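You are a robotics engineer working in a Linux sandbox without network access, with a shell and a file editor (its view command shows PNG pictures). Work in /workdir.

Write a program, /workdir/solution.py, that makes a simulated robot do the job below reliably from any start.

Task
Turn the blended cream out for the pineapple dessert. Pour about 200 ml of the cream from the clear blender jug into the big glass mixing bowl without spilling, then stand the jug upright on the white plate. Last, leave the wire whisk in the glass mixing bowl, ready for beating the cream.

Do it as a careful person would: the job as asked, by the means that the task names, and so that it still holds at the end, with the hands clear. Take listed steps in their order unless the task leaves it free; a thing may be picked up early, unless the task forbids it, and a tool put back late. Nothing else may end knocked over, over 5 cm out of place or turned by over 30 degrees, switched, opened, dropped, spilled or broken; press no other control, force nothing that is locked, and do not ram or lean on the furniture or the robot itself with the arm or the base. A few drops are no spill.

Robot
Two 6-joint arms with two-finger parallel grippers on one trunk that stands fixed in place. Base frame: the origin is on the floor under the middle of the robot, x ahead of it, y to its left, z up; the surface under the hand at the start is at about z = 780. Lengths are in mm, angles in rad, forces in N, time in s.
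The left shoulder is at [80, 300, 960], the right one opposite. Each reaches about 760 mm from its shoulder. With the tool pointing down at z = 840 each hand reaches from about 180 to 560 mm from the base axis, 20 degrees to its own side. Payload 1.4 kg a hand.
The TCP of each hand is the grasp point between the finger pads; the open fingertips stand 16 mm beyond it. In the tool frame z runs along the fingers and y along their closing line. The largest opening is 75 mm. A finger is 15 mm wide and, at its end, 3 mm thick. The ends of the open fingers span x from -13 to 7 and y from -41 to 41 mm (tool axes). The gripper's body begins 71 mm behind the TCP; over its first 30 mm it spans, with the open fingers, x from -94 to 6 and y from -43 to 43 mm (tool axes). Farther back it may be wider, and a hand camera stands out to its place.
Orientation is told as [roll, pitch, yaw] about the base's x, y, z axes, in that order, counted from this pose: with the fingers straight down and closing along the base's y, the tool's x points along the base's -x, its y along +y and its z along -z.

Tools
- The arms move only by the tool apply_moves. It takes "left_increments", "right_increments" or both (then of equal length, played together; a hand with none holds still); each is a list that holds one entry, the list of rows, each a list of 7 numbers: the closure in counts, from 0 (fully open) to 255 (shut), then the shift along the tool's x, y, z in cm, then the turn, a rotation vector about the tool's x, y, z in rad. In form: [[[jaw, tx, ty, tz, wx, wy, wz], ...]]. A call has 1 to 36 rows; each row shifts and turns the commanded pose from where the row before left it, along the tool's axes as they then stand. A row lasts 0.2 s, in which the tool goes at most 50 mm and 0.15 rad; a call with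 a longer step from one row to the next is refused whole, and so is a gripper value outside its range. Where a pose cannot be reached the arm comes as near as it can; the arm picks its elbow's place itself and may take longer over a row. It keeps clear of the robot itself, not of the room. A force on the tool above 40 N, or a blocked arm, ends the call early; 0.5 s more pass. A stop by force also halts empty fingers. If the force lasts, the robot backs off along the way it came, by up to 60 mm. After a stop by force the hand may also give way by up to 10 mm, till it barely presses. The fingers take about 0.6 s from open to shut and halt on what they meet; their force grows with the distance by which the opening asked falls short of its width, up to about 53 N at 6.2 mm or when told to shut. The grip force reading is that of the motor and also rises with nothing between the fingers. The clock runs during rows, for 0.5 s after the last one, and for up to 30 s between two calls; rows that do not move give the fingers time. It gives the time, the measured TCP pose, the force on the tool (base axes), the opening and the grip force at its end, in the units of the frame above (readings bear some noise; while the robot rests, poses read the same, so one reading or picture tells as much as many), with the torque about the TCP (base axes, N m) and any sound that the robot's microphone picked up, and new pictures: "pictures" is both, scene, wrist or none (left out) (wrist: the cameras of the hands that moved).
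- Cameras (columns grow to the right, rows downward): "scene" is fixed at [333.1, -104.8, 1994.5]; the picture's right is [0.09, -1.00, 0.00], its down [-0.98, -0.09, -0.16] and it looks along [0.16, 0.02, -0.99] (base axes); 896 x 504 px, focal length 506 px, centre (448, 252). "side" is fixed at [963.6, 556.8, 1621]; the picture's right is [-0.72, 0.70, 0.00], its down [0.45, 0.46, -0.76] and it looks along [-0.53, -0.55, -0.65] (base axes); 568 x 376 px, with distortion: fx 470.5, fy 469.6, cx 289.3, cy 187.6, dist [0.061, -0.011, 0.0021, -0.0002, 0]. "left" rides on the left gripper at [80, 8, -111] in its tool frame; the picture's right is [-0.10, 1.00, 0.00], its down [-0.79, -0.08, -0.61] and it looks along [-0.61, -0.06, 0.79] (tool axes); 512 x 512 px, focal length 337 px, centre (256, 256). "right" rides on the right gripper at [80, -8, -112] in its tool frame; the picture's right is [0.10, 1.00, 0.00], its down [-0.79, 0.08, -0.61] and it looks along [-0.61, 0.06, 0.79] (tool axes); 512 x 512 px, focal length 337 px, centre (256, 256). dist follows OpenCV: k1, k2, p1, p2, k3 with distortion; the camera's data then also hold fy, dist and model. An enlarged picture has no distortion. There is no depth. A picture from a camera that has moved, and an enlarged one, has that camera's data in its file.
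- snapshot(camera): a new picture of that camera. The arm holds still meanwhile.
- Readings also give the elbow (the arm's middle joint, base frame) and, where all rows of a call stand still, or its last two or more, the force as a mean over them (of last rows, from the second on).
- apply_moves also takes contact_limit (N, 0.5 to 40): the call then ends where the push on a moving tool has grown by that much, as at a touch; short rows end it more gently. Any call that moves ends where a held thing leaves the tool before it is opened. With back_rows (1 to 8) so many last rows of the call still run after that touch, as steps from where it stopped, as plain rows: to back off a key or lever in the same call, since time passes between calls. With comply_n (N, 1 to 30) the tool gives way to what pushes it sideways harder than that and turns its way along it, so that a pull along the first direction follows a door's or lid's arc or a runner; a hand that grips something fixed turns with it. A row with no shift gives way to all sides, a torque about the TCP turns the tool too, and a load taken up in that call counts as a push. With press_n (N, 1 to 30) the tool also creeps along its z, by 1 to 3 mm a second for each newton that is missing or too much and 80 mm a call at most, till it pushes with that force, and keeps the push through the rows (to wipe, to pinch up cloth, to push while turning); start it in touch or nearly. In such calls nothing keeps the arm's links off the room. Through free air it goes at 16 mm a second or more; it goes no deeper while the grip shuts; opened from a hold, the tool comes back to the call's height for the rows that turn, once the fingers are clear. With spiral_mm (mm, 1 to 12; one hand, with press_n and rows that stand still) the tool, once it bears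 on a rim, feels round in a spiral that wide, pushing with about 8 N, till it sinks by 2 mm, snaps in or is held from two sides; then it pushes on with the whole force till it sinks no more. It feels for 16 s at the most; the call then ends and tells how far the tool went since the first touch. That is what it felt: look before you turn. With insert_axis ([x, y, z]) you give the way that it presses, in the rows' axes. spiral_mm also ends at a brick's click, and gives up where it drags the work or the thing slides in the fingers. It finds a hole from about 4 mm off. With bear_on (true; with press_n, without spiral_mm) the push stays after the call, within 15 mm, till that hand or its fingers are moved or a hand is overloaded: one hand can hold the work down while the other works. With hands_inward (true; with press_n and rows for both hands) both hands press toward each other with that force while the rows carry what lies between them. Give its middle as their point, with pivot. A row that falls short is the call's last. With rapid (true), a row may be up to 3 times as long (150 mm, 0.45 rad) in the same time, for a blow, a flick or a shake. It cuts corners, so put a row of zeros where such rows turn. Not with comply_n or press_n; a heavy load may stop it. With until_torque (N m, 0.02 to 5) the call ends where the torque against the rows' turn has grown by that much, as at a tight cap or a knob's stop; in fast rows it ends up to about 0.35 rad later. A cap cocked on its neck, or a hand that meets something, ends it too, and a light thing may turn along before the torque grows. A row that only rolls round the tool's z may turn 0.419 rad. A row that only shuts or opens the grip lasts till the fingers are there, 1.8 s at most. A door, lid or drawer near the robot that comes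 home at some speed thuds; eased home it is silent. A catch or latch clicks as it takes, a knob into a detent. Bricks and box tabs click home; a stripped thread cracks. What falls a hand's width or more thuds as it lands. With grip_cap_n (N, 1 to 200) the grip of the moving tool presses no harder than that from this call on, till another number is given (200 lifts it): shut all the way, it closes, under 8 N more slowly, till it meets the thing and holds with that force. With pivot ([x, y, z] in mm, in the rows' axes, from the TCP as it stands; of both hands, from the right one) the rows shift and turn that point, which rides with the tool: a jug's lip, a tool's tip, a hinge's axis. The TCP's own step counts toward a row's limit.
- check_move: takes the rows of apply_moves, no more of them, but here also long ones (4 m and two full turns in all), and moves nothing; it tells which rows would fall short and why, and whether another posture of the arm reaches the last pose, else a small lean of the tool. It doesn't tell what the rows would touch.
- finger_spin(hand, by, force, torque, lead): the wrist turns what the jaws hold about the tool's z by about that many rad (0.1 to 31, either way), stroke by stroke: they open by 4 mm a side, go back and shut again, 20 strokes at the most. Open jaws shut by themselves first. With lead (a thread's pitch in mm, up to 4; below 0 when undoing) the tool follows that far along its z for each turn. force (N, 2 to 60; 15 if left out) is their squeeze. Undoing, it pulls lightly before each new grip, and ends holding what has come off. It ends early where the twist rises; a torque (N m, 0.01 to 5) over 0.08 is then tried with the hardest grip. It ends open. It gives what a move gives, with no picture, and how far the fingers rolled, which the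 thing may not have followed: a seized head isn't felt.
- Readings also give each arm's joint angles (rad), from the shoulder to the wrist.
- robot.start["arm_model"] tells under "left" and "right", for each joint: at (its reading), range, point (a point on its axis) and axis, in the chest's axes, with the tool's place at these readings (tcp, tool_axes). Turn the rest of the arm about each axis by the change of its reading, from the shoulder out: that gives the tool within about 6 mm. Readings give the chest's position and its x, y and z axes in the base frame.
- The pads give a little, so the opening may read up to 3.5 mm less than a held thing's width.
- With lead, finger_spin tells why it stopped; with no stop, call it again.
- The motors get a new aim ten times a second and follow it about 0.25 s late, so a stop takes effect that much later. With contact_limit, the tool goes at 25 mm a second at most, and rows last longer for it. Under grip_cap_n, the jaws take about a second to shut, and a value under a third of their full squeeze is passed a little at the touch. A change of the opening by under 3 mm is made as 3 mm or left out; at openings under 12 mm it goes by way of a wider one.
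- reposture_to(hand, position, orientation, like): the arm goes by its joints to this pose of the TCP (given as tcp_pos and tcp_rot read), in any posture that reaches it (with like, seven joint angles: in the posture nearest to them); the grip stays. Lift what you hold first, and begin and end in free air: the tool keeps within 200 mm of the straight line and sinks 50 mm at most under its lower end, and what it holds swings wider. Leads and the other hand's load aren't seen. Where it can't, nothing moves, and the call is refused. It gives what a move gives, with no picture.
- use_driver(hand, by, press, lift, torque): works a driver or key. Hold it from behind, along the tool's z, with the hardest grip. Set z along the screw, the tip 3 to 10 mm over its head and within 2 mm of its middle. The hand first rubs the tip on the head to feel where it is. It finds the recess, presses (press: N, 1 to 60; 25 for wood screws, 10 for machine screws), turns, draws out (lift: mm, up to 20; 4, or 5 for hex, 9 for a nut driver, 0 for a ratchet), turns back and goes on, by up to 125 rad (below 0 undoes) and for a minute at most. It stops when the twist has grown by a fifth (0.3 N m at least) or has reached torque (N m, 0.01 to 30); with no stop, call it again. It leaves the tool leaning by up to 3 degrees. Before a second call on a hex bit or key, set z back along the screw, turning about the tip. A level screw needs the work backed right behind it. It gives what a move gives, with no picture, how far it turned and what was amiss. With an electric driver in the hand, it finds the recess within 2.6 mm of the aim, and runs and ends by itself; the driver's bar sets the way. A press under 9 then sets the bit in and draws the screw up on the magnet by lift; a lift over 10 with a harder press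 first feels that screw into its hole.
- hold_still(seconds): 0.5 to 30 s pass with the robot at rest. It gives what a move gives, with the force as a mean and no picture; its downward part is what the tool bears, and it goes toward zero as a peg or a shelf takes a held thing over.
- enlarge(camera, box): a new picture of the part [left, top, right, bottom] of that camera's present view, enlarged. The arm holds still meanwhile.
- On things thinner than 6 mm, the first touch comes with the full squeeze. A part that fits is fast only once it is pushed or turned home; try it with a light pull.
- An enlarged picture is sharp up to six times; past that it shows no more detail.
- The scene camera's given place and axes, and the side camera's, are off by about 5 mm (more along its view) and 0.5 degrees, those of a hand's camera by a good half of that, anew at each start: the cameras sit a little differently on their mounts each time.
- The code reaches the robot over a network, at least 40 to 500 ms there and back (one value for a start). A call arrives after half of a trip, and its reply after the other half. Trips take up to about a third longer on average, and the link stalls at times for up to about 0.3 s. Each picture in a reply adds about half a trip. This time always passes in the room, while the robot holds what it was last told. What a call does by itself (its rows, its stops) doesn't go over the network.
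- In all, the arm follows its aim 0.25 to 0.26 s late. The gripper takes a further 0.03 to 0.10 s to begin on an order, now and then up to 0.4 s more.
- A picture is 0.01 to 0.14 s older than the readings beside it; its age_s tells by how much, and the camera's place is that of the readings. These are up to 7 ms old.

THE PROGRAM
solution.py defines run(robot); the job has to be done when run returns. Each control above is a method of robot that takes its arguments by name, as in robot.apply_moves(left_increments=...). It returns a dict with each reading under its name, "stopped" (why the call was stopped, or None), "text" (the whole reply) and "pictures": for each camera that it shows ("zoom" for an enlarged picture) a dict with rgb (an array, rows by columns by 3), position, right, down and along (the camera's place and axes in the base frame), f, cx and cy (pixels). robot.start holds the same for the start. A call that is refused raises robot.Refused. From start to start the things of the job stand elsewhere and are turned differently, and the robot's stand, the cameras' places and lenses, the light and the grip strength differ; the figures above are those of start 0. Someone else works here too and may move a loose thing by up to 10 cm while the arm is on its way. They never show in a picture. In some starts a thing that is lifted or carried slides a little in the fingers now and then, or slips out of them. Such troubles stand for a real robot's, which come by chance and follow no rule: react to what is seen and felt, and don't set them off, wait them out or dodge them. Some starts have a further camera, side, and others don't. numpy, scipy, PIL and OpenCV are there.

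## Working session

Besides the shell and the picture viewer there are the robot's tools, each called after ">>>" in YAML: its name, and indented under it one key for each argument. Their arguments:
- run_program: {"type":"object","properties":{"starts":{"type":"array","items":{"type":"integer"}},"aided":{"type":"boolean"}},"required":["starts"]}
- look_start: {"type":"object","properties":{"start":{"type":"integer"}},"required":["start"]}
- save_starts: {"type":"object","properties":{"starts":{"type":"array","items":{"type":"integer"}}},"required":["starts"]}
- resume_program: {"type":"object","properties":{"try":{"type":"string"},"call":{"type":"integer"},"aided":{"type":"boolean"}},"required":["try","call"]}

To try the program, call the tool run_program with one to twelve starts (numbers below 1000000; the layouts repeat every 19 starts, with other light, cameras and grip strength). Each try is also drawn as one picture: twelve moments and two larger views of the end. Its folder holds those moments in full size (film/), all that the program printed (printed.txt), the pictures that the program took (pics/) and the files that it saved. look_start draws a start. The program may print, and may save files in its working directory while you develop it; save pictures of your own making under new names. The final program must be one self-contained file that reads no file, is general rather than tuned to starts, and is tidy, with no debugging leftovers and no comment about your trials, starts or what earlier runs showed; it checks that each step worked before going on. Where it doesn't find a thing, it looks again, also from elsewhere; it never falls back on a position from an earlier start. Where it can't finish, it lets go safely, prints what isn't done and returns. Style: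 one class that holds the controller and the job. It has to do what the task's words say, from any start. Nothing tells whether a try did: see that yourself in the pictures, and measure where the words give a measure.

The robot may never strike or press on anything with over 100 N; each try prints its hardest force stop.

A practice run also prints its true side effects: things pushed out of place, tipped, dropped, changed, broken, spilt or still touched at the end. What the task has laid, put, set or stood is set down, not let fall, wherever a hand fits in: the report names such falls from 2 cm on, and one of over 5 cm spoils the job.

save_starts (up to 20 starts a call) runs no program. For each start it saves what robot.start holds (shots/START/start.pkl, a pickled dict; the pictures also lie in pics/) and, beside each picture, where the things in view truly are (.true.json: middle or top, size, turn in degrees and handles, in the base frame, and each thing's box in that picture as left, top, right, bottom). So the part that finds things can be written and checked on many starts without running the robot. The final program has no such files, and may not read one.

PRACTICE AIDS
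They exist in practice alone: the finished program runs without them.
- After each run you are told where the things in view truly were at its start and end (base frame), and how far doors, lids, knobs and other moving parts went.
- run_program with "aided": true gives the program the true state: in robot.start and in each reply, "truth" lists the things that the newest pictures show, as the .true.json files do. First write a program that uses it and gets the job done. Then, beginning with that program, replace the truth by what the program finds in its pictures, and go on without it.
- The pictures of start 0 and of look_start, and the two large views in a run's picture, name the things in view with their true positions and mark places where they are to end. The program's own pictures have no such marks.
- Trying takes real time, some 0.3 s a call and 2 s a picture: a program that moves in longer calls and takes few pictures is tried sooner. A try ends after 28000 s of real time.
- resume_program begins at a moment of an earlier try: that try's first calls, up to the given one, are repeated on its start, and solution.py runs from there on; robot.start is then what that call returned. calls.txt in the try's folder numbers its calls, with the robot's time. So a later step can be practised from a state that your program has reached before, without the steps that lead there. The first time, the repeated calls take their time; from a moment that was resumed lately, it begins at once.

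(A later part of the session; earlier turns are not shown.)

```bash
cd /workdir/dev; wc -l sol.py job.py; cat sol.py
```

```text
  436 sol.py
  797 job.py
 1233 total
"""Pour 200 ml of cream from the blender jug into the glass bowl, stand the jug on the plate
and leave the whisk in the bowl.

Things are found by laying their outlines over the camera pictures. The arms are steered in joint
space, with the sag of their soft joints under the jug's weight added to every command.
Lengths are in mm, angles in rad, forces in N, volumes in ml.
"""
from contextlib import suppress
from functools import partial
from itertools import product
from types import SimpleNamespace

import cv2
import numpy as np
from scipy.ndimage import maximum_filter1d, uniform_filter1d
from scipy.spatial.transform import Rotation

TABLE = 780.0
PORTION = 200.0
UP = np.array([0.0, 0.0, 1.0])

# ---------------------------------------------------------------- arms

SIDES = {"left": 1, "right": -1}
POINTING_DOWN = np.diag([-1.0, 1.0, -1.0])
LOWER = np.array([-2.583, -1.536, 0.36, -1.536, -1.536, -2.059])
UPPER = np.array([2.583, 2.059, 3.054, 1.536, 1.536, 2.059])
UPPER_ARM, FOREARM, ELBOW_BEND, WRIST, HAND_Z, HAND_X = 264.0, 252.2, 0.2402, 74.0, 166.3, 44.0
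STIFFNESS = np.array([80.0, 80.0, 80.0, 10.0, 10.0, 10.0])  # N m per rad
MAX_SAG = 70.0  # a call that ends with the tool much farther from its command counts as blocked
PARKED = np.array([0.0, -0.35, 1.45, 1.45, 0.0, 0.0])
RAISED = np.array([0.0, -0.4, 1.5, 0.5, 0.0, 0.0])
OPEN, AJAR, SHUT = 0, 120, 255


def turn(vector):
    return Rotation.from_rotvec(vector).as_matrix()


def turn_vector(R):
    return Rotation.from_matrix(R).as_rotvec()


def heading(yaw, tilt=0.0):
    """Axes turned about the vertical by yaw, with their x then dipped by tilt."""
    return turn(np.multiply.outer(yaw, UP)) @ turn(np.multiply.outer(tilt, [0.0, 1.0, 0.0]))


def yaw_of(R):
    return np.arctan2(-R[0, 1], R[1, 1])


def tilt_of(R):
    return np.arctan2(-R[2, 0], R[2, 2])


def wrap(angle):
    return (angle + np.pi) % (2 * np.pi) - np.pi


def ease(n):
    t = np.arange(1, n + 1) / n
    return t * t * (3 - 2 * t)


def forward(side, q):
    """Joint angles (..., 6) -> TCP, tool axes, a point on each joint and each joint's axis."""
    q1, q2, q3, q4, q5, q6 = np.moveaxis(np.asarray(q, float)[..., None], -2, 0)
    out = np.concatenate([np.cos(q1), np.sin(q1), 0 * q1], -1)
    across = np.cross(UP, out)

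    def link(angle):
        return np.sin(angle) * out + np.cos(angle) * UP

    base = np.array([60.0, 300.0 * side, 960.0]) + 0 * out
    shoulder = base + 20 * out
    elbow = shoulder + UPPER_ARM * link(q2)
    wrist = elbow + FOREARM * link(q2 + q3 - ELBOW_BEND)
    pitch = q2 + q3 + q4
    hand = wrist + WRIST * link(pitch)
    under = link(pitch + np.pi / 2)
    z = link(pitch) * np.cos(q5) + across * np.sin(q5)
    x = under * np.cos(q6) + np.cross(z, under) * np.sin(q6)
    return (hand + HAND_Z * z + HAND_X * x, np.stack([x, np.cross(z, x), z], -1),
            np.stack([base, shoulder, elbow, wrist, hand, hand], -2),
            np.stack([UP + 0 * out, across, across, across, -under, z], -2))


def inverse(side, p, R):
    """TCP and tool axes -> joint angles and how far they are from a limit or from full stretch."""
    x, z = R[..., :, 0], R[..., :, 2]
    hand = p - HAND_Z * z - HAND_X * x - [60.0, 300.0 * side, 960.0]
    q1 = np.arctan2(hand[..., 1], hand[..., 0])
    out = np.stack([np.cos(q1), np.sin(q1), 0 * q1], -1)
    q5 = np.arcsin(np.clip((z * np.cross(UP, out)).sum(-1), -1, 1))
    pitch = wrap(np.arctan2((z * out).sum(-1), z[..., 2]) - np.pi / 2) + np.pi / 2
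    under = np.cos(pitch)[..., None] * out - np.sin(pitch)[..., None] * UP
    q6 = np.arctan2((np.cross(under, x) * z).sum(-1), (under * x).sum(-1))
    reach = np.hypot(hand[..., 0], hand[..., 1]) - 20 - WRIST * np.sin(pitch)
    height = hand[..., 2] - WRIST * np.cos(pitch)
    span = np.hypot(reach, height)
    cosine = (span ** 2 - UPPER_ARM ** 2 - FOREARM ** 2) / (2 * UPPER_ARM * FOREARM)
    bend = np.arccos(np.clip(cosine, -1, 0.98))
    q2 = np.arctan2(reach, height) - np.arctan2(FOREARM * np.sin(bend), UPPER_ARM + FOREARM * np.cos(bend))
    q3 = bend + ELBOW_BEND
    q = np.stack([q1, q2, q3, pitch - q2 - q3, q5, q6], -1)
    return q, np.minimum(np.minimum(q - LOWER, UPPER - q).min(-1), (UPPER_ARM + FOREARM - span) / 60)


def counter_sag(side, q, weight, centre):
    """Joint angles to command so that the arm stands at q with a weight at centre (tool axes)."""
    p, R, points, axes = forward(side, q)
    lever = ((p + R @ centre)[..., None, :] - points) / 1000
    return q + np.cross(axes, lever)[..., 2] * np.asarray(weight)[..., None] / STIFFNESS


def hand_balls(side):
    """Balls (x, y, z, radius in tool axes) that enclose a hand and its camera."""
    pairs = [(-3, 22, 8, 9), (-10, 25, -12, 16), (-20, 29, -38, 22), (-22, 34, -58, 22), (-66, 34, -58, 22),
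             (-20, 30, -85, 28), (-68, 30, -85, 28)]
    return np.array([(x, s * y, z, r) for x, y, z, r in pairs for s in (1, -1)]
                    + [(-44, 0, -125, 36), (-44, 0, -166, 45), (-95, 0, -166, 35), (80, 8 * side, -114, 15),
                       (40, 0, -120, 14)], float)


def place(points, origin, R):
    return origin[..., None, :] + points[:, :3] @ np.swapaxes(R, -1, -2)


def gaps(centres, radii, posts):
    """Sideways and upward gaps between balls and upright cylinders (x, y, radius, top)."""
    aside = np.hypot(centres[..., None, 0] - posts[:, 0], centres[..., None, 1] - posts[:, 1]) - posts[:, 2]
    return aside - radii[:, None], centres[..., None, 2] - posts[:, 3] - radii[:, None]


def clearance(side, q, posts, carried=np.zeros((0, 4))):
    """Least gap between the cylinders and the arm with the balls that it carries."""
    p, R, points, _ = forward(side, q)
    balls = np.vstack([hand_balls(side), carried])
    t = np.linspace(0.25, 1, 4)[:, None]
    links = [points[..., k, None, :] * (1 - t) + points[..., k + 1, None, :] * t for k in (1, 2)]
    centres = np.concatenate([place(balls, p, R)] + links, -2)
    return np.maximum(*gaps(centres, np.r_[balls[:, 3], np.full(8, 42.0)], posts)).min((-1, -2))


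# ---------------------------------------------------------------- pictures

BLUE, EDGE, PALE, WIRE = range(4)  # a blue line, any edge, an edge from warm to pale, a thin line
DIRECTIONS = 12


def project(picture, points):
    """Column, row and pixels per mm of points in a picture."""
    d = points - picture["position"]
    z = np.maximum(d @ picture["along"], 1.0)
    x, y = d @ picture["right"] / z, d @ picture["down"] / z
    if picture.get("dist") is not None:
        k1, k2, p1, p2, k3 = picture["dist"]
        r2 = np.minimum(x * x + y * y, 1.5)
        gain = 1 + r2 * (k1 + r2 * (k2 + r2 * k3))
        x, y = (x * gain + 2 * p1 * x * y + p2 * (r2 + 2 * x * x), y * gain + p1 * (r2 + 2 * y * y) + 2 * p2 * x * y)
    f = picture["f"]
    return picture["cx"] + f * x - 0.5, picture["cy"] + picture.get("fy", f) * y - 0.5, f / z


def blur(image, width):
    return cv2.GaussianBlur(image, (0, 0), float(width))


def slopes(image):
    return cv2.Sobel(image, -1, 1, 0, scale=1 / 8), cv2.Sobel(image, -1, 0, 1, scale=1 / 8)


def curvatures(image):
    dx, dy = slopes(image)
    return np.stack([*slopes(dx), slopes(dy)[1]], -1)


def line_maps(picture, near):
    """How much each pixel looks like a piece of outline: [coarse to fine, kind, direction, row, column]."""
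    scale = min(float(project(picture, near)[2]), 2.5)
    light = np.log(picture["rgb"].astype(np.float32) + 15)
    tint = light[..., 2] - light[..., 0]
    thickness = max(0.7, 1.1 * scale)
    grey, hue = slopes(blur(light.mean(-1), 0.7)), slopes(blur(tint, 1.0))
    blue, thin = curvatures(blur(tint, thickness)), curvatures(blur(light.mean(-1), 0.7 * thickness))
    steep = np.hypot(*slopes(blur(light.mean(-1), 1.5 * thickness)))
    maps = np.zeros((3, 4, DIRECTIONS, tint.shape[0] + 2, tint.shape[1] + 2), np.float16)
    for k in range(DIRECTIONS):
        c, s = float(np.cos(np.pi * k / DIRECTIONS)), float(np.sin(np.pi * k / DIRECTIONS))
        across, along = (np.array(w, np.float32) for w in ([c * c, 2 * c * s, s * s], [s * s, -2 * c * s, c * c]))
        ridge = np.maximum(-(blue @ across) - np.abs(blue @ along), 0) * (thickness ** 2 + 1)
        wire = np.maximum((np.abs(thin @ across) - 2 * np.abs(thin @ along)) * (thickness + 0.5) - 1.3 * steep, 0)
        warming = c * hue[0] + s * hue[1]
        edge = np.maximum(np.hypot(c * grey[0] + s * grey[1], 2 * warming)
                          - 2 * np.hypot(c * grey[1] - s * grey[0], 2 * (c * hue[1] - s * hue[0])), 0)
        signs = ridge / (ridge + 0.04), edge / (edge + 0.03), np.tanh(warming / 0.04), wire / (wire + 0.02)
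        for kind, sign in enumerate(signs):
            clutter = 0.7 * cv2.blur(cv2.blur(sign, (21, 21)), (21, 21))
            for level, width in enumerate((max(2.0, 3.0 * scale), max(1.2, 1.3 * scale), 0.6)):
                maps[level, kind, k, 1:-1, 1:-1] = blur(sign, width) - clutter
    return maps


def stroke(points, kind, weight, aside=0.0):
    """Outline rows for a polyline; aside shifts it sideways in the picture, as the flank of a tube."""
    n = len(points) - 1
    aside = np.broadcast_to(aside, n + 1)
    return np.c_[points[:-1], points[1:], aside[:-1], aside[1:], np.full(n, kind), np.full(n, weight / n)]


def flanks(points, radius, weight):
    return np.vstack([stroke(points, EDGE, weight / 2, s * np.asarray(radius)) for s in (1, -1)])


def circle(radius, height, n=48):
    a = np.linspace(0, 2 * np.pi, n + 1)
    radius = radius / np.cos(np.pi / n)
    return np.c_[radius * np.cos(a), radius * np.sin(a), height + 0 * a]


def divide(corners, n):
    corners = np.array(corners, float)
    way = np.r_[0, np.cumsum(np.linalg.norm(np.diff(corners, axis=0), axis=1))]
    return np.stack([np.interp(np.linspace(0, way[-1], n + 1), way, c) for c in corners.T], 1)


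def trace(picture, outline, origins, axes):
    """Column, row and normal direction of each piece of an outline, for many poses."""
    u0, v0, scale = project(picture, place(outline, origins, axes))
    u1, v1, _ = project(picture, place(outline[:, 3:], origins, axes))
    du, dv = u1 - u0, v1 - v0
    scale = scale / (np.hypot(du, dv) + 1e-6)
    aside, flare = scale * (outline[:, 6] + outline[:, 7]) / 2, scale * (outline[:, 7] - outline[:, 6])
    return (u0 + u1) / 2 - dv * aside, (v0 + v1) / 2 + du * aside, np.arctan2(dv * flare - du, dv + du * flare)


def match(picture, maps, outline, origins, axes):
    """How well the outline lies on the picture in each of the poses."""
    u, v, normal = trace(picture, outline, origins, axes)
    k = np.rint(normal * (DIRECTIONS / np.pi)).astype(int)
    kind = outline[:, 8].astype(int)
    row, column = (np.clip(a + 1.5, 0, n - 1).astype(int) for a, n in zip((v, u), maps.shape[2:]))
    found = maps[kind, k % DIRECTIONS, row, column].astype(np.float32)
    return np.where((kind == PALE) & (k % (2 * DIRECTIONS) >= DIRECTIONS), -found, found) @ outline[:, 9]


def fit(picture, outline, origin, R, spread, rng, tries=6000, keep=3, pivot=None):
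    """The pose near the given one in which the outline matches best.

    spread holds the doubt in x, y, z and in the turns about them; a wide one is searched evenly.
    The turns go round the outline's middle, but those about x and y round pivot if one is given."""
    maps, spread = picture["maps"], np.array(spread, float)
    middle = origin + R @ np.average(outline[:, :3], 0, np.abs(outline[:, 9]))
    pivot = middle if pivot is None else pivot
    wide = spread > [45, 45, 45, 1.5, 1.5, 1.5]

    def poses(x):
        x = x * spread
        tilts = turn(x[:, 3:] * [1, 1, 0])
        turns = tilts @ turn(x[:, 3:] * UP)
        return pivot + x[:, :3] + tilts @ (middle - pivot) + turns @ (origin - middle), turns @ R

    def value(x, level):
        return match(picture, maps[level], outline, *poses(x)) - 0.002 * (x * x) @ ~wide

    seeds = np.where(wide, rng.uniform(-1, 1, (tries, 6)), rng.normal(size=(tries, 6)))
    promise = np.concatenate([value(x, 0) for x in np.array_split(seeds, tries // 500)])
    tipping = 10 / (83 + np.linalg.norm(middle - pivot))
    step = np.minimum(1, np.array([10, 10, 10, tipping, tipping, 0.12]) / spread)
    results = []
    for _ in range(keep):
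        x, cover = seeds[promise.argmax()], np.diag(step ** 2)
        promise[np.linalg.norm((seeds - x) / step, axis=1) < 3] = -np.inf
        for level in [0] * 6 + [1] * 7 + [2] * 7:
            trials = x + rng.normal(size=(200, 6)) @ np.linalg.cholesky(cover + 1e-10 * np.eye(6)).T
            best = trials[np.argsort(-value(trials, level))[:18]]
            cover = 0.35 * cover + 0.78 * (best - x).T @ (best - x) / len(best)
            x = best.mean(0)
        results.append((value(x[None], 2)[0], x))
    score, x = max(results, key=lambda result: result[0])
    origins, axes = poses(x[None])
    return SimpleNamespace(origin=origins[0], R=axes[0], score=score, picture=picture)


# ---------------------------------------------------------------- the things, each in its own axes

# Jug: origin under its middle, x toward the spout. Whisk: origin at its middle, x toward the wires.
HANDLE = [(-72, 0, 203), (-101, 0, 201), (-108.5, 0, 196), (-113, 0, 187), (-110, 0, 111), (-93.5, 0, 75),
          (-60, 0, 68.5)]
LIP = np.array([83.0, 0.0, 220.0])
JUG_CENTRE = np.array([-8.0, 0.0, 85.0])
JUG_WEIGHT = 5.8
JUG_FLOOR, JUG_BORE, JUG_TAPER, SPOUT_ROOT = 18.0, 46.0, 0.113, 188.0
JUG_BALLS = np.vstack([np.c_[circle(r - 8, h, 12)[1:], np.full(12, 8.0)]
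                       for r, h in ((47, 8), (54, 60), (61, 115), (67, 170), (74, 213))]
                      + [np.c_[divide(HANDLE, 7), np.full(8, 9.0)], [(76, 0, 213, 8)]])
BOWL_RADIUS, BOWL_HEIGHT = 116.0, 101.0
PLATE_FLOOR = 7.0
WHISK_HEIGHT, WHISK_SLOPE = 19.7, -0.073
WHISK_BALLS = np.array([(-130, 0, 0, 14), (-95, 0, 0, 14), (-60, 0, 0, 14), (-25, 0, 0, 14), (10, 0, 0, 14),
                        (45, 0, 0, 20), (82, 0, 0, 28), (117, 0, 0, 28)], float)


def jug_outline(band, brim, handle):
    """The blue band under the rim, the rim and the handle count by these weights."""
    rim = circle(73.8 + 9 * np.exp(-(wrap(np.linspace(0, 2 * np.pi, 65)) / 0.22) ** 2), 220, 64)
    return np.vstack([stroke(circle(69.8, 202.5), BLUE, band), stroke(rim, BLUE, brim), stroke(rim, EDGE, 0.1),
                      stroke(circle(47, 17.5, 32), EDGE, 0.08), stroke(circle(46.5, -3.5, 32), EDGE, 0.08),
                      flanks(divide(HANDLE, 24), 8.1, handle),
                      flanks(divide([(0, 0, 21), (0, 0, 195)], 10), np.linspace(50, 69.5, 11), 0.07)])


def bowl_outline():
    axis = divide([(0, 0, 10), (0, 0, 90)], 12)
    rings = ((115.3, 99, 64, 0.15), (47.5, 3, 32, 0.12), (65, 6, 32, 0.15))
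    return np.vstack([stroke(circle(r, h, n), EDGE, weight) for r, h, n, weight in rings]
                     + [flanks(circle(117, 100, 64), 2.4, 0.43),
                        flanks(axis, np.interp(axis[:, 2], [10, 37, 63, 90], [68.5, 92.6, 105.2, 112.3]), 0.15)])


def plate_outline():
    return np.vstack([stroke(circle(99.9, 19, 64), kind, 0.5) for kind in (EDGE, PALE)])


def steel_outline(weight):
    """The whisk's handle: pale steel whose flanks mirror the table."""
    axis = divide([(-131, 0, 0), (-24, 0, 0)], 14)
    return np.vstack([flanks(axis, 10, 0.43 * weight), stroke(axis, PALE, 0.28 * weight, 8),
                      stroke(axis[::-1], PALE, 0.28 * weight, 8)])


def whisk_outline():
    x = np.array([-14, 15, 40, 60, 78, 92, 104, 115, 124, 131, 137])
    r = np.array([4.5, 9.5, 15.7, 21, 24.7, 26, 25.2, 22.3, 18, 12, 3])
    wires = [stroke(np.c_[x, r * np.cos(a), r * np.sin(a)], WIRE, 0.15) for a in np.arange(10) * np.pi / 5]
    ends = [stroke(circle(9, end, 8)[:, [2, 0, 1]], EDGE, 0.03) for end in (-133, -21)]
    bare = [flanks(divide([(a, 0, 0), (b, 0, 0)], 4), aside, -0.08) for a, b, aside in
            ((-200, -155, 10), (-200, -155, 20), (-110, -10, 26), (160, 205, 10), (160, 205, 24))]
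    return np.vstack(wires + ends + bare + [steel_outline(0.3)])


def handle_outline():
    """What a hand's camera sees of the whisk from close by."""
    return np.vstack([steel_outline(0.7), stroke(divide([(-136, 7, 0), (-136, -7, 0)], 4), PALE, 0.15),
                      stroke(circle(9.5, -25, 12)[3:10, ::-1] * [1, 1, -1], EDGE, 0.06),
                      flanks(divide([(-16, 0, 0), (25, 0, 0)], 5), np.linspace(4.5, 12, 6), 0.1),
                      flanks(divide([(-175, 0, 0), (-145, 0, 0)], 4), 9, -0.1)])


# middle, size: what an enlarged picture has to show; sure: the least match that counts as seen;
# rise: the doubt in height; spin: the doubt in yaw; region: x, y and how far round that to search.
THINGS = {
    "jug": SimpleNamespace(outline=jug_outline(0.35, 0.17, 0.19), middle=[-10, 0, 115], size=170, sure=0.25,
                           rise=6, spin=np.pi, region=(620, 20, 220, 280)),
    "bowl": SimpleNamespace(outline=bowl_outline(), middle=[0, 0, 55], size=150, sure=0.16,
                            rise=4, spin=0.001, region=(590, -260, 200, 280)),
    "plate": SimpleNamespace(outline=plate_outline(), middle=[0, 0, 15], size=135, sure=0.33,
                             rise=6, spin=0.001, region=(540, 280, 210, 260)),
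    "whisk": SimpleNamespace(outline=whisk_outline(), middle=[0, 0, 0], size=190, sure=0.23,
                             rise=1, spin=np.pi, region=(460, -20, 150, 260)),
    "near jug": SimpleNamespace(outline=jug_outline(0.2, 0.45, 0.25), middle=[-10, 0, 115], sure=0.15),
    "near whisk": SimpleNamespace(outline=handle_outline(), middle=[-80, 0, 0], sure=0.29),
}


def jug_radius(level):
    return JUG_BORE + JUG_TAPER * (level - JUG_FLOOR)


def jug_volume(level):
    return np.pi / (3000 * JUG_TAPER) * (jug_radius(level) ** 3 - JUG_BORE ** 3)


def cream_heights(up, level, share, angle):
    """How far along the jug's axis a level surface lies, at a share of the bore and an angle round it."""
    slope = share * (up[0] * np.cos(angle) + up[1] * np.sin(angle))
    return (level - jug_radius(0) * slope) / (up[2] + JUG_TAPER * slope)


def cream_volume(up, level):
    """Volume under a surface at this level above the jug's origin; up is the vertical in the jug's axes."""
    heights = cream_heights(up, level, np.sqrt((np.arange(40)[:, None] + 0.5) / 40), np.arange(72) * np.pi / 36)
    return jug_volume(np.maximum(heights, JUG_FLOOR)).mean()


def cream_outline(up, level):
    angles = np.linspace(-np.pi, np.pi, 241)
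    heights = cream_heights(up, level, 1.0, angles)
    shore = np.c_[jug_radius(heights) * np.cos(angles), jug_radius(heights) * np.sin(angles), heights]
    shore = shore[heights > JUG_FLOOR]
    return stroke(divide(np.vstack([shore, shore[:1]]), 120), EDGE, 1.0)


def lip_of(pose):
    """Where the lip is for a pose (x, y, z, yaw, tilt) of the jug."""
    return pose[:3] + heading(*pose[3:]) @ LIP


def volume_kept(tilt):
    """How much cream stays behind the spout at this tilt."""
    up = heading(0.0, tilt)[2]
    return cream_volume(up, up @ [jug_radius(SPOUT_ROOT), 0, SPOUT_ROOT])


def tilt_to_keep(volume):
    tilts = np.radians(np.arange(83, 50, -0.5))
    return np.interp(volume, [volume_kept(tilt) for tilt in tilts], tilts)


def grip_on_jug(way, point, width, slant, pitch, past, top, around=0.0):
    """A grip, in the jug's axes, for fingers that come along its wall and close across it.

    Its approach lists how far before and above the grip the hand halts on its way there."""
    R = heading(0.0, -slant) @ heading(way * np.pi / 2, pitch - np.pi / 2) @ POINTING_DOWN
    return SimpleNamespace(thing="jug", point=heading(around) @ (point + past * R[:, 2]), axes=heading(around) @ R,
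                           approach=((85, top), (85, min(top, 50)), (62, min(top, 24)), (42, 10), (0, 0)), width=width)


def grip_on_whisk(flip, lean, roll):
    """A grip from above on the whisk's handle, with the fingertips just on the table."""
    R = turn([roll, 0, 0]) @ heading(0.0, lean - WHISK_SLOPE) @ heading(flip) @ POINTING_DOWN
    return SimpleNamespace(thing="whisk", point=np.array([-97.0, 0, 0]) - (2 + 6 * abs(lean)) * R[:, 2], axes=R,
                           approach=((110, 30), (100, 0), (50, 0), (22, 0), (0, 0)),
                           liking=1 - 0.5 * abs(lean) - abs(roll))


WHISK_GRIPS = [grip_on_whisk(flip, lean, roll) for roll in (0.0, 0.25, -0.25)
               for flip, leans in ((0.0, (0, 0.3, -0.3, -0.55)), (np.pi, (0, 0.3, -0.3, 0.55))) for lean in leans]
# One finger goes through the jug's handle; where that is out of reach, the jug is first moved by its rim.
HANDLE_GRIPS = [grip_on_jug(way, (-111, 0, 148), 15.5, 0.0, 0.09, 12, 190) for way in (1, -1)]
RIM_GRIPS = [grip_on_jug(way, (-71, 0, 212), 8.0, JUG_TAPER, 0.5, 8, 45, np.radians(around))
             for way in (1, -1) for around in (*range(45, 155, 15), *range(-45, -155, -15))]
HOVER = 30.0
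INSET = 16.0
REST_TILT = 1.0  # at this tilt the jug's lip is over the bowl and no cream runs yet
```

```bash
cd /workdir/dev; sed -n 1,420p job.py
```

```text
class CreamJob:
    def __init__(self, robot):
        self.robot = robot
        self.reading = robot.start
        self.cameras = robot.start["pictures"]
        self.rng = np.random.default_rng(0)
        self.arms = {}
        for name, side in SIDES.items():
            arm = SimpleNamespace(name=name, side=side, jaw=OPEN, load=0.0, centre=np.zeros(3))
            self.arms[name] = arm
            self.resync(arm)
        self.seen = {}  # origin and axes of each thing, as the scene camera has them
        self.hold = None  # how the jug sits in a hand
        self.scores = {}  # how well each thing matched when it was last found
        self.tried = []  # grips that have been tried on the whisk
        self.volume = 270.0  # cream in the jug
        self.keep = None  # cream that is to stay in the jug
        self.tilt = None  # how far the jug is to be tipped for the next portion
        self.back = 700.0  # beyond this x the table is taken to be crowded

    # ------------------------------------------------------------ moving an arm

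    def pose(self, arm):
        rpy = self.reading[arm.name + "_tcp_rot"]
        return np.array(self.reading[arm.name + "_tcp_pos"]), Rotation.from_euler("xyz", rpy).as_matrix() @ POINTING_DOWN

    def joints(self, arm):
        return inverse(arm.side, *self.pose(arm))[0]

    def gap(self, arm):
        return self.reading[arm.name + "_finger_gap"]

    def resync(self, arm):
        """Work out from where the arm stands, with its load, what it is commanded to."""
        arm.aim, arm.trim = self.joints(arm), np.zeros(6)
        arm.command = forward(arm.side, counter_sag(arm.side, arm.aim, arm.load, arm.centre))[:2]

    def play(self, arm, path, load=None, jaw=None):
        """Run through joint angles, one row each, bearing the given weights. False if stopped."""
        arm.jaw = arm.jaw if jaw is None else jaw
        path = np.array(path)
        load = np.broadcast_to(arm.load if load is None else load, len(path))
        commands = np.clip(counter_sag(arm.side, path, load, arm.centre) + arm.trim, LOWER + 0.015, UPPER - 0.015)
        targets, turns = forward(arm.side, commands)[:2]
        sags = np.linalg.norm(targets - forward(arm.side, path)[0], axis=1)
        p, R = arm.command
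        steps = []
        for target, axes, sag, weight in zip(targets, turns, sags, load):
            swing = turn_vector(R.T @ axes)
            n = int(max(np.linalg.norm(target - p) / 48, np.linalg.norm(swing) / 0.145)) + 1
            shift = (target - p) / n
            for _ in range(n):
                row = [arm.jaw, *(R.T @ shift / 10).tolist(), *(swing / n).tolist()]
                p, R = p + shift, R @ turn(swing / n)
                steps.append((row, (p, R), sag, weight))
        arm.aim = path[-1]
        while steps:
            n = len(steps)
            if n > 36:
                n = min(range(36, 3, -1), key=lambda k: max(steps[k - 1][2], MAX_SAG - 15))
            rows = [[step[0] for step in steps[:n]]]
            self.reading = self.robot.apply_moves(**{arm.name + "_increments": rows}, pictures="none")
            arm.command, arm.load, steps = steps[n - 1][1], steps[n - 1][3], steps[n:]
            if self.reading["stopped"]:
                self.resync(arm)
                return False
        return True

    def straight(self, arm, p, R=None, step=20.0, jaw=None):
        p0, R0 = forward(arm.side, arm.aim)[:2]
        swing = turn_vector(R0.T @ (R0 if R is None else R))
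        t = ease(int(1.5 * max(np.linalg.norm(p - p0) / step, np.linalg.norm(swing) / 0.1)) + 2)[:, None]
        return self.play(arm, inverse(arm.side, p0 + (p - p0) * t, R0 @ turn(swing * t))[0], jaw=jaw)

    def set_jaw(self, arm, jaw):
        return self.play(arm, [arm.aim] * 8, jaw=jaw)

    def trim(self, arm):
        """Make up for the part of the way that the joints' friction has held back."""
        arm.trim = np.clip(arm.trim + 0.7 * (arm.aim - self.joints(arm)), -0.05, 0.05)

    def posts(self, *but):
        """The crowded back of the table and the things of the job, as upright cylinders (x, y, radius, top)."""
        rows = [(self.back + 1e4, 0, 1e4, TABLE + 95), (self.back + 65 + 1e4, 0, 1e4, TABLE + 155)]
        shapes = {"bowl": [(0, BOWL_RADIUS, BOWL_HEIGHT)], "plate": [(0, 100, 20)],
                  "jug": [(4, 80, 221), (-105, 18, 212)],
                  "whisk": [(x, r + 4, WHISK_HEIGHT + r - WHISK_SLOPE * x) for x, _, _, r in WHISK_BALLS]}
        for name, (origin, R) in self.seen.items():
            if name not in but:
                rows += [(*(origin + x * R[:, 0])[:2], r, TABLE + top) for x, r, top in shapes[name]]
        return np.array(rows, float)

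    def travel(self, arm, goal, jaw=None, carried=np.zeros((0, 4))):
        """Swing to the joint angles goal, over the top of whatever is in the way."""
        def raised(q):
            return np.r_[q[0], RAISED[1:4], q[4:]]

        def drawn_in(q):
            return np.r_[q[0], RAISED[1:]]

        start, posts, ways = arm.aim, self.posts(), []
        for stops in ([], [raised((start + goal) / 2)], [raised(start), raised(goal)], [drawn_in(start), drawn_in(goal)]):
            corners = [start, *stops, goal]
            path = np.vstack([a + (b - a) * ease(int(np.abs(b - a).max() / 0.08) + 2)[:, None]
                              for a, b in zip(corners, corners[1:])])
            room = clearance(arm.side, path, posts, carried)
            ways.append((min(room.min() - min(room[0], room[-1], 55) + 5, 0), path))
        arm.trim = np.zeros(6)
        if not self.play(arm, max(ways, key=lambda way: way[0])[1], jaw=jaw):
            raise RuntimeError(f"the {arm.name} arm was stopped on its way")

    def park(self, arm):
        self.travel(arm, PARKED, AJAR)

    # ------------------------------------------------------------ looking

    def picture(self, camera, near, size=None):
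        """A new picture with its line maps; with a size, enlarged to that much round the point near."""
        if size is None:
            picture = self.robot.snapshot(camera=camera)["pictures"][camera]
        else:
            whole = (self.robot.snapshot(camera=camera)["pictures"] if camera in SIDES else self.cameras)[camera]
            u, v, scale = project(whole, near)
            rows, columns = whole["rgb"].shape[:2]
            half = min(size * scale, rows / 2 - 1)
            u, v = np.clip(u, half, columns - half), np.clip(v, half, rows - half)
            box = [int(edge) for edge in (u - half, v - half, u + half, v + half)]
            picture = self.robot.enlarge(camera=camera, box=box)["pictures"]["zoom"]
        return {**picture, "maps": line_maps(picture, near)}

    def look(self, name, origin, R, spread, camera="scene", tries=6000, share=1.0, enlarge=True):
        """Fit a thing that is about in this pose, with at least a share of it in view. None if it isn't there."""
        thing = THINGS[name]
        picture = self.picture(camera, origin + R @ thing.middle, thing.size if enlarge else None)
        found = fit(picture, thing.outline, origin, R, spread, self.rng, tries)
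        return found if found.score > thing.sure * share else None

    def glimpse(self, name, origin, R, arm, share=1.0):
        """Fit a thing in the picture of a hand's camera, which may point some degrees off its reading."""
        thing = THINGS[name]
        picture = self.picture(arm.name, origin + R @ thing.middle)
        rough = fit(picture, thing.outline, origin, R, [13, 13, 10, 0.06, 0.06, 0.06], self.rng, 60000, 12,
                    picture["position"])
        found = fit(picture, thing.outline, rough.origin, rough.R, [5, 5, 5, 0.03, 0.03, 0.06], self.rng)
        return found if found.score > thing.sure * share else None

    @staticmethod
    def resting(name, origin, yaw):
        if name == "whisk":
            return np.r_[origin[:2], TABLE + WHISK_HEIGHT], heading(yaw, WHISK_SLOPE)
        return np.r_[origin[:2], TABLE], heading(yaw)

    def overlook(self, arm, spot):
        """Aim a hand's camera at a spot on the table, from high up."""
        out = spot[:2] - [60, 300 * arm.side]
        pitch = np.pi / 2 + np.arctan2(390, np.linalg.norm(out) - 110) + 0.27
        bend = min(pitch - 1.1, 1.45)
        self.travel(arm, np.array([np.arctan2(out[1], out[0]), pitch - 1.45 - bend, 1.45, bend, 0, 0]), OPEN)

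    def look_again(self, name, rough, share=1.0):
        """Make sure of a rough find in an enlarged picture of the scene camera."""
        thing = THINGS[name]
        spread = [30, 30, thing.rise, 0.008, 0.008, min(thing.spin, 0.15)]
        return self.look(name, *self.resting(name, rough.origin, yaw_of(rough.R)), spread, tries=12000, share=share)

    def scan(self, name, camera, centre, half_x, half_y):
        """The best match of a thing, turned any way, on a part of the table."""
        thing = THINGS[name]
        centre, R = self.resting(name, centre, 0.0)
        picture = self.picture(camera, centre + thing.middle, None if camera in SIDES else half_y + thing.size - 80)
        doubt = [10, 0.05, 0.05] if camera in SIDES else [5, 0.008, 0.008]
        return fit(picture, thing.outline, centre, R, [half_x, half_y, *doubt, thing.spin], self.rng, 60000, 8)

    def search(self, name):
        """Hunt for a thing all over its part of the table, with one camera after another."""
        thing = THINGS[name]
        x, y, half_x, half_y = thing.region
        near, far = ("left", "right") if y > 100 else ("right", "left")
        views = [("scene", 0), (near, 0)] if name in ("jug", "plate") else [(near, 0), ("scene", 0)]
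        for camera, aside in views + [("side", 0), (near, 130), (near, -130), (far, 0)]:
            arm = self.arms.get(camera)
            if camera not in self.cameras or arm and arm.jaw == SHUT:
                continue
            if arm:
                self.overlook(arm, np.array([x - 20, y + aside]))
            rough = self.scan(name, camera, np.array([x, y]), half_x, half_y)
            if arm:
                self.park(arm)
            plain = rough.score > 1.4 * thing.sure
            found = self.look_again(name, rough, 0.7 if plain else 1.0) if rough.score > 0.8 * thing.sure else None
            if found:
                return found
            if plain and arm and name == "whisk":
                return rough  # the scene camera may not have it in view
        return None

    def note(self, name, found):
        self.seen[name], self.scores[name] = self.resting(name, found.origin, yaw_of(found.R)), found.score

    def find(self, name):
        """Look for a thing where it last stood, else near there, else anywhere. A hand at work may half hide it."""
        thing, finds = THINGS[name], []

        def best():
            return max(filter(None, finds), key=lambda find: find.score, default=None)

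        def matches_like_before(share):
            return best() and best().score > share * self.scores[name]

        if name in self.seen:
            share = 0.55 if self.hold else np.clip(0.7 * self.scores[name] / thing.sure, 0.55, 1)
            finds.append(self.look(name, *self.seen[name], [12, 12, thing.rise, 0.008, 0.008, 0.05], share=share))
            if not matches_like_before(0.8):
                finds.append(self.look_again(name, self.scan(name, "scene", self.seen[name][0], 120, 120)))
        if not matches_like_before(0.3 if self.hold else 0.55):
            finds.append(self.search(name))
        if not best():
            raise RuntimeError(f"the {name} is nowhere to be seen")
        return best()

    def locate(self, name):
        found = self.find(name)
        self.note(name, found)
        return found

    def confirm(self, name):
        """Make sure that a thing still stands where the present move expects it."""
        found = self.find(name)
        if np.linalg.norm((found.origin - self.seen[name][0])[:2]) > (12 if name == "plate" else 25):
            self.note(name, found)
            raise RuntimeError(f"the {name} has been moved")

    def view_jug(self):
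        """Fits of the standing jug by the scene camera and both hands' cameras; together they settle its handle."""
        outline, jugs = THINGS["jug"].outline, [self.locate("jug")]
        for arm in self.arms.values():
            self.overlook(arm, self.seen["jug"][0])
            rough = self.glimpse("jug", *self.seen["jug"], arm, 0.6)
            if rough:
                jugs.append(self.look("jug", rough.origin, rough.R, [4, 4, 4, 0.02, 0.02, 0.02], arm.name, share=0.6))
            self.park(arm)
        jugs = list(filter(None, jugs))
        turns = heading(np.radians(np.arange(360.0)))
        total = sum(maximum_filter1d(match(jug.picture, jug.picture["maps"][1], outline, jug.origin, jug.R @ turns),
                                     11, mode="wrap") for jug in jugs)
        best = turns[uniform_filter1d(total, 7, mode="wrap").argmax()]
        jugs = [fit(jug.picture, outline, jug.origin, jug.R @ best, [4, 4, 4, 0.008, 0.008, 0.08], self.rng)
                for jug in jugs]
        self.note("jug", jugs[0])
        return jugs

    @staticmethod
    def measure_cream(jugs, up=None):
        """Volume of the cream at rest, from its shore line in fitted pictures of the jug, and how well that shows."""
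        grid, total = np.arange(15.0, 450.0), 0.0
        for jug in jugs:
            vertical = jug.R[2] if up is None else up
            levels = np.arange(-20.0, 90.0, 0.2)
            volumes = np.array([cream_volume(vertical, level) for level in levels])
            levels, volumes = levels[volumes > 10], volumes[volumes > 10]
            signs = [match(jug.picture, jug.picture["maps"][2], cream_outline(vertical, level),
                           jug.origin[None], jug.R[None])[0] for level in levels]
            total = total + np.interp(grid, volumes, np.convolve(signs, np.hanning(7) / 3, "same"))
        return float(grid[total.argmax()]), total.max()

    def measure_standing(self):
        volume, plainness = self.measure_cream(self.view_jug(), UP)
        if plainness < 0.25 or volume < 0.8 * PORTION:
            raise RuntimeError("no portion of cream shows in the jug")
        return volume

    # ------------------------------------------------------------ planning for the jug

    def weight(self):
        return JUG_WEIGHT + 0.0098 * self.volume

    @staticmethod
    def hand_at(arm, grip, origins, axes, before=0.0, above=0.0):
        """Joint angles and their margin for a grip on the jug in these poses."""
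        R = axes @ grip.axes
        return inverse(arm.side, origins + axes @ grip.point - before * R[..., 2] + above * UP, R)

    def approach_ease(self, arm, grip, origins, axes, posts=None):
        """Positive where a hand can come down and take a thing in these poses; the more the better."""
        posts, worst = self.posts(grip.thing) if posts is None else posts, 1.0
        for before, above in grip.approach:
            q, margin = self.hand_at(arm, grip, origins, axes, before, above)
            room = clearance(arm.side, q, posts)
            worst = np.minimum(worst, np.minimum((margin - 0.12) / 0.2, (room - 6) / 25))
        return worst

    def bearing_ease(self, arm, grip, origins, axes):
        """Positive where an arm can hold the jug still in the air; the more the better."""
        q, margin = self.hand_at(arm, grip, origins, axes)
        command = counter_sag(arm.side, q, self.weight(), grip.axes.T @ (JUG_CENTRE - grip.point))
        sag = np.linalg.norm(forward(arm.side, command)[0] - forward(arm.side, q)[0], axis=-1)
        return np.minimum(np.minimum((margin - 0.14) / 0.2, (MAX_SAG - sag) / 20), 1.0)

    @staticmethod
    def headroom(arm, grip, origins, axes, posts, aside):
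        """By how much the jug and the hand on it would have to rise to pass over everything."""
        balls = hand_balls(arm.side)
        balls = np.vstack([JUG_BALLS, np.c_[place(balls, grip.point, grip.axes), balls[:, 3]]])
        beside, over = gaps(place(balls, origins, axes), balls[:, 3], posts)
        beside[..., :2] += aside
        return np.where(beside < aside, 20 - over, 0).max((-1, -2)).clip(0)

    def route(self, arm, grip, start, goal):
        """Poses (x, y, z, yaw, tilt) that take the jug from start to goal clear of everything."""
        goal = np.r_[goal[:3], start[3] + wrap(goal[3] - start[3]), goal[4]]
        change = np.abs(goal - start)
        n = int(np.clip(max(np.linalg.norm(change[:3]) / 14, np.hypot(*change[3:]) / 0.06), 5, 21))
        way = start + (goal - start) * np.r_[0, ease(n)][:, None]
        axes = heading(way[:, 3], way[:, 4])
        balls, posts = place(JUG_BALLS, way[:, :3], axes), self.posts("jug")
        posts[:2, 0] = np.maximum(posts[:2, 0], posts[:2, 2] + balls[0, :, 0].max() + 12)  # as far as it reaches now
        rise = np.maximum(self.headroom(arm, grip, way[:, :3], axes, posts, 22.0),
                          TABLE + HOVER - (balls[..., 2] - JUG_BALLS[:, 3]).min(-1))
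        way[:, 2] += uniform_filter1d(maximum_filter1d(rise, 5), 5)

        def shift(a, b):
            return a + (b - a) * ease(int(min(np.ceil(abs(b[2] - a[2]) / 8 - 0.2), 6)) or 1)[:, None]

        return np.vstack([shift(start, way[0]), way[1:], shift(way[-1], goal)])

    def best_goal(self, arm, grip, start, goals, merit):
        """Of these poses of the jug, the one of most merit to which the arm can carry it from start, if any."""
        for k in np.argsort(-merit)[:min(25, np.sum(merit > 0))]:
            if start is not None:
                way = self.route(arm, grip, start, goals[k])
                q, margin = self.hand_at(arm, grip, way[:, :3], heading(way[:, 3], way[:, 4]))
                if margin.min() < 0.03 or np.abs(np.diff(q, axis=0)).max() > 0.45:
                    continue
            return SimpleNamespace(pose=goals[k], merit=merit[k])
        return None

    def over_bowl(self, yaw, tilt):
        """Pose of the jug with its lip a little short of the bowl's middle, as low as the rim allows."""
        yaw, tilt = np.broadcast_arrays(yaw, tilt)
        height = BOWL_HEIGHT + 20 + 95 / np.tan(np.minimum(tilt, 1.35) + 0.11)
        lip = self.seen["bowl"][0] - 25 * heading(yaw)[..., 0] + height[..., None] * UP
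        return np.concatenate([lip - heading(yaw, tilt) @ LIP, yaw[..., None], tilt[..., None]], -1)

    def pouring_goal(self, arm, grip, start=None):
        yaws, merit = np.radians(np.arange(-180, 180, 5.0)), 1.0
        for tilt in (1.45, 1.25, REST_TILT):
            goals = self.over_bowl(yaws, tilt)
            origins, axes = goals[:, :3], heading(yaws, goals[:, 4])
            blocked = self.headroom(arm, grip, origins, axes, self.posts("jug"), 5.0) > 12
            merit = np.minimum(merit, self.bearing_ease(arm, grip, origins, axes) - 9 * blocked)
        return self.best_goal(arm, grip, start, goals, merit)

    def plate_goal(self, arm, grip, start=None):
        yaws = np.radians(np.arange(-180, 180, 5.0))
        origins, axes = self.seen["plate"][0] + PLATE_FLOOR * UP + 0 * yaws[:, None], heading(yaws)
        merit = np.minimum(self.approach_ease(arm, grip, origins, axes),
                           self.bearing_ease(arm, grip, origins + HOVER * UP, axes))
        return self.best_goal(arm, grip, start, np.c_[origins + HOVER * UP, yaws, 0 * yaws], merit)

    def swapping_goal(self, arm, grip, start, takers):
        """A free place on the table where this hand can leave the jug to one of the takers."""
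        x, y, yaws = (a.ravel() for a in np.meshgrid(np.arange(500, 700, 25.0), np.arange(-125, 230, 25.0),
                                                     np.radians(np.arange(-180, 180, 10.0))))
        origins, axes = np.c_[x, y, TABLE + 0 * x], heading(yaws)
        merit = self.approach_ease(arm, grip, origins, axes)
        origins, axes, yaws, merit = (a[merit > 0] for a in (origins, axes, yaws, merit))
        room = np.maximum(*gaps(place(JUG_BALLS, origins, axes), JUG_BALLS[:, 3], self.posts("jug"))).min((-1, -2))
        merit = np.min([merit, (room - 22) / 25,
                        np.max([self.approach_ease(*taker, origins, axes) for taker in takers], 0)], 0)
        merit *= np.where(self.bearing_ease(arm, grip, origins + HOVER * UP, axes) > 0, 1.0, 0.5)
        merit /= 1 + np.linalg.norm(origins[:, :2] - start[:2], axis=1) / 1000
        return self.best_goal(arm, grip, start, np.c_[origins + HOVER * UP, yaws, 0 * yaws], merit)

    # ------------------------------------------------------------ handling the jug

    def sight(self, arm, grip, origin, R, first):
        """The pose of a thing as the camera of the approaching hand has it. None if it isn't there."""
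        if grip.thing == "jug":
            found = self.glimpse("near jug", origin, R, arm) if first else \
                self.look("near jug", origin, R, [6, 6, 6, 0.02, 0.02, 0.02], arm.name, 12000, enlarge=False)
            return found and (found.origin, found.R)
        spread = [28, 28, 2, 0.015, 0.015, 0.08] if first else [4, 4, 2, 0.015, 0.015, 0.02]
        found = self.look("near whisk", origin, R, spread, arm.name, 30000, enlarge=False)
        if not found or np.linalg.norm(found.origin - origin) > 50:
            return None
        return np.r_[found.origin[:2], origin[2]], heading(yaw_of(found.R), WHISK_SLOPE)

    def reach_for(self, arm, grip):
        """Bring the open fingers to a grip on a thing, guided by the hand's camera. False if it has moved."""
        origin, R = self.seen[grip.thing]
        self.travel(arm, self.hand_at(arm, grip, origin, R, *grip.approach[0])[0], AJAR)
        if grip.thing == "jug":
            if not self.look("jug", origin, R, [4, 4, 4, 0.008, 0.008, 0.02], share=0.6):
                self.park(arm)
                return False
        for k, ((gap, above), step) in enumerate(zip(grip.approach[1:], (35, 18, 12, 10))):
            axes = R @ grip.axes
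            went = self.straight(arm, origin + R @ grip.point - gap * axes[:, 2] + above * UP, axes, step)
            pose = went and (self.sight(arm, grip, origin, R, k == 0) if k < 2 else (origin, R))
            if not pose:
                self.withdraw(arm, np.array(grip.approach[k::-1]) - (gap, above))
                return False
            origin, R = pose
            if k in (1, 2):
                self.trim(arm)
        return True

    def withdraw(self, arm, stops):
        """Draw the fingers back along their length and up, by these amounts in turn, and park the arm."""
        p, R = forward(arm.side, arm.aim)[:2]
        arm.trim = np.zeros(6)
        for k, (back, up) in enumerate(stops):
            self.straight(arm, p - back * R[:, 2] + up * UP, step=12 + 8 * k)
        self.park(arm)

    def let_go(self, arm, grip):
        self.hold = None
        self.play(arm, [self.joints(arm)] * 2, load=0.0)
```

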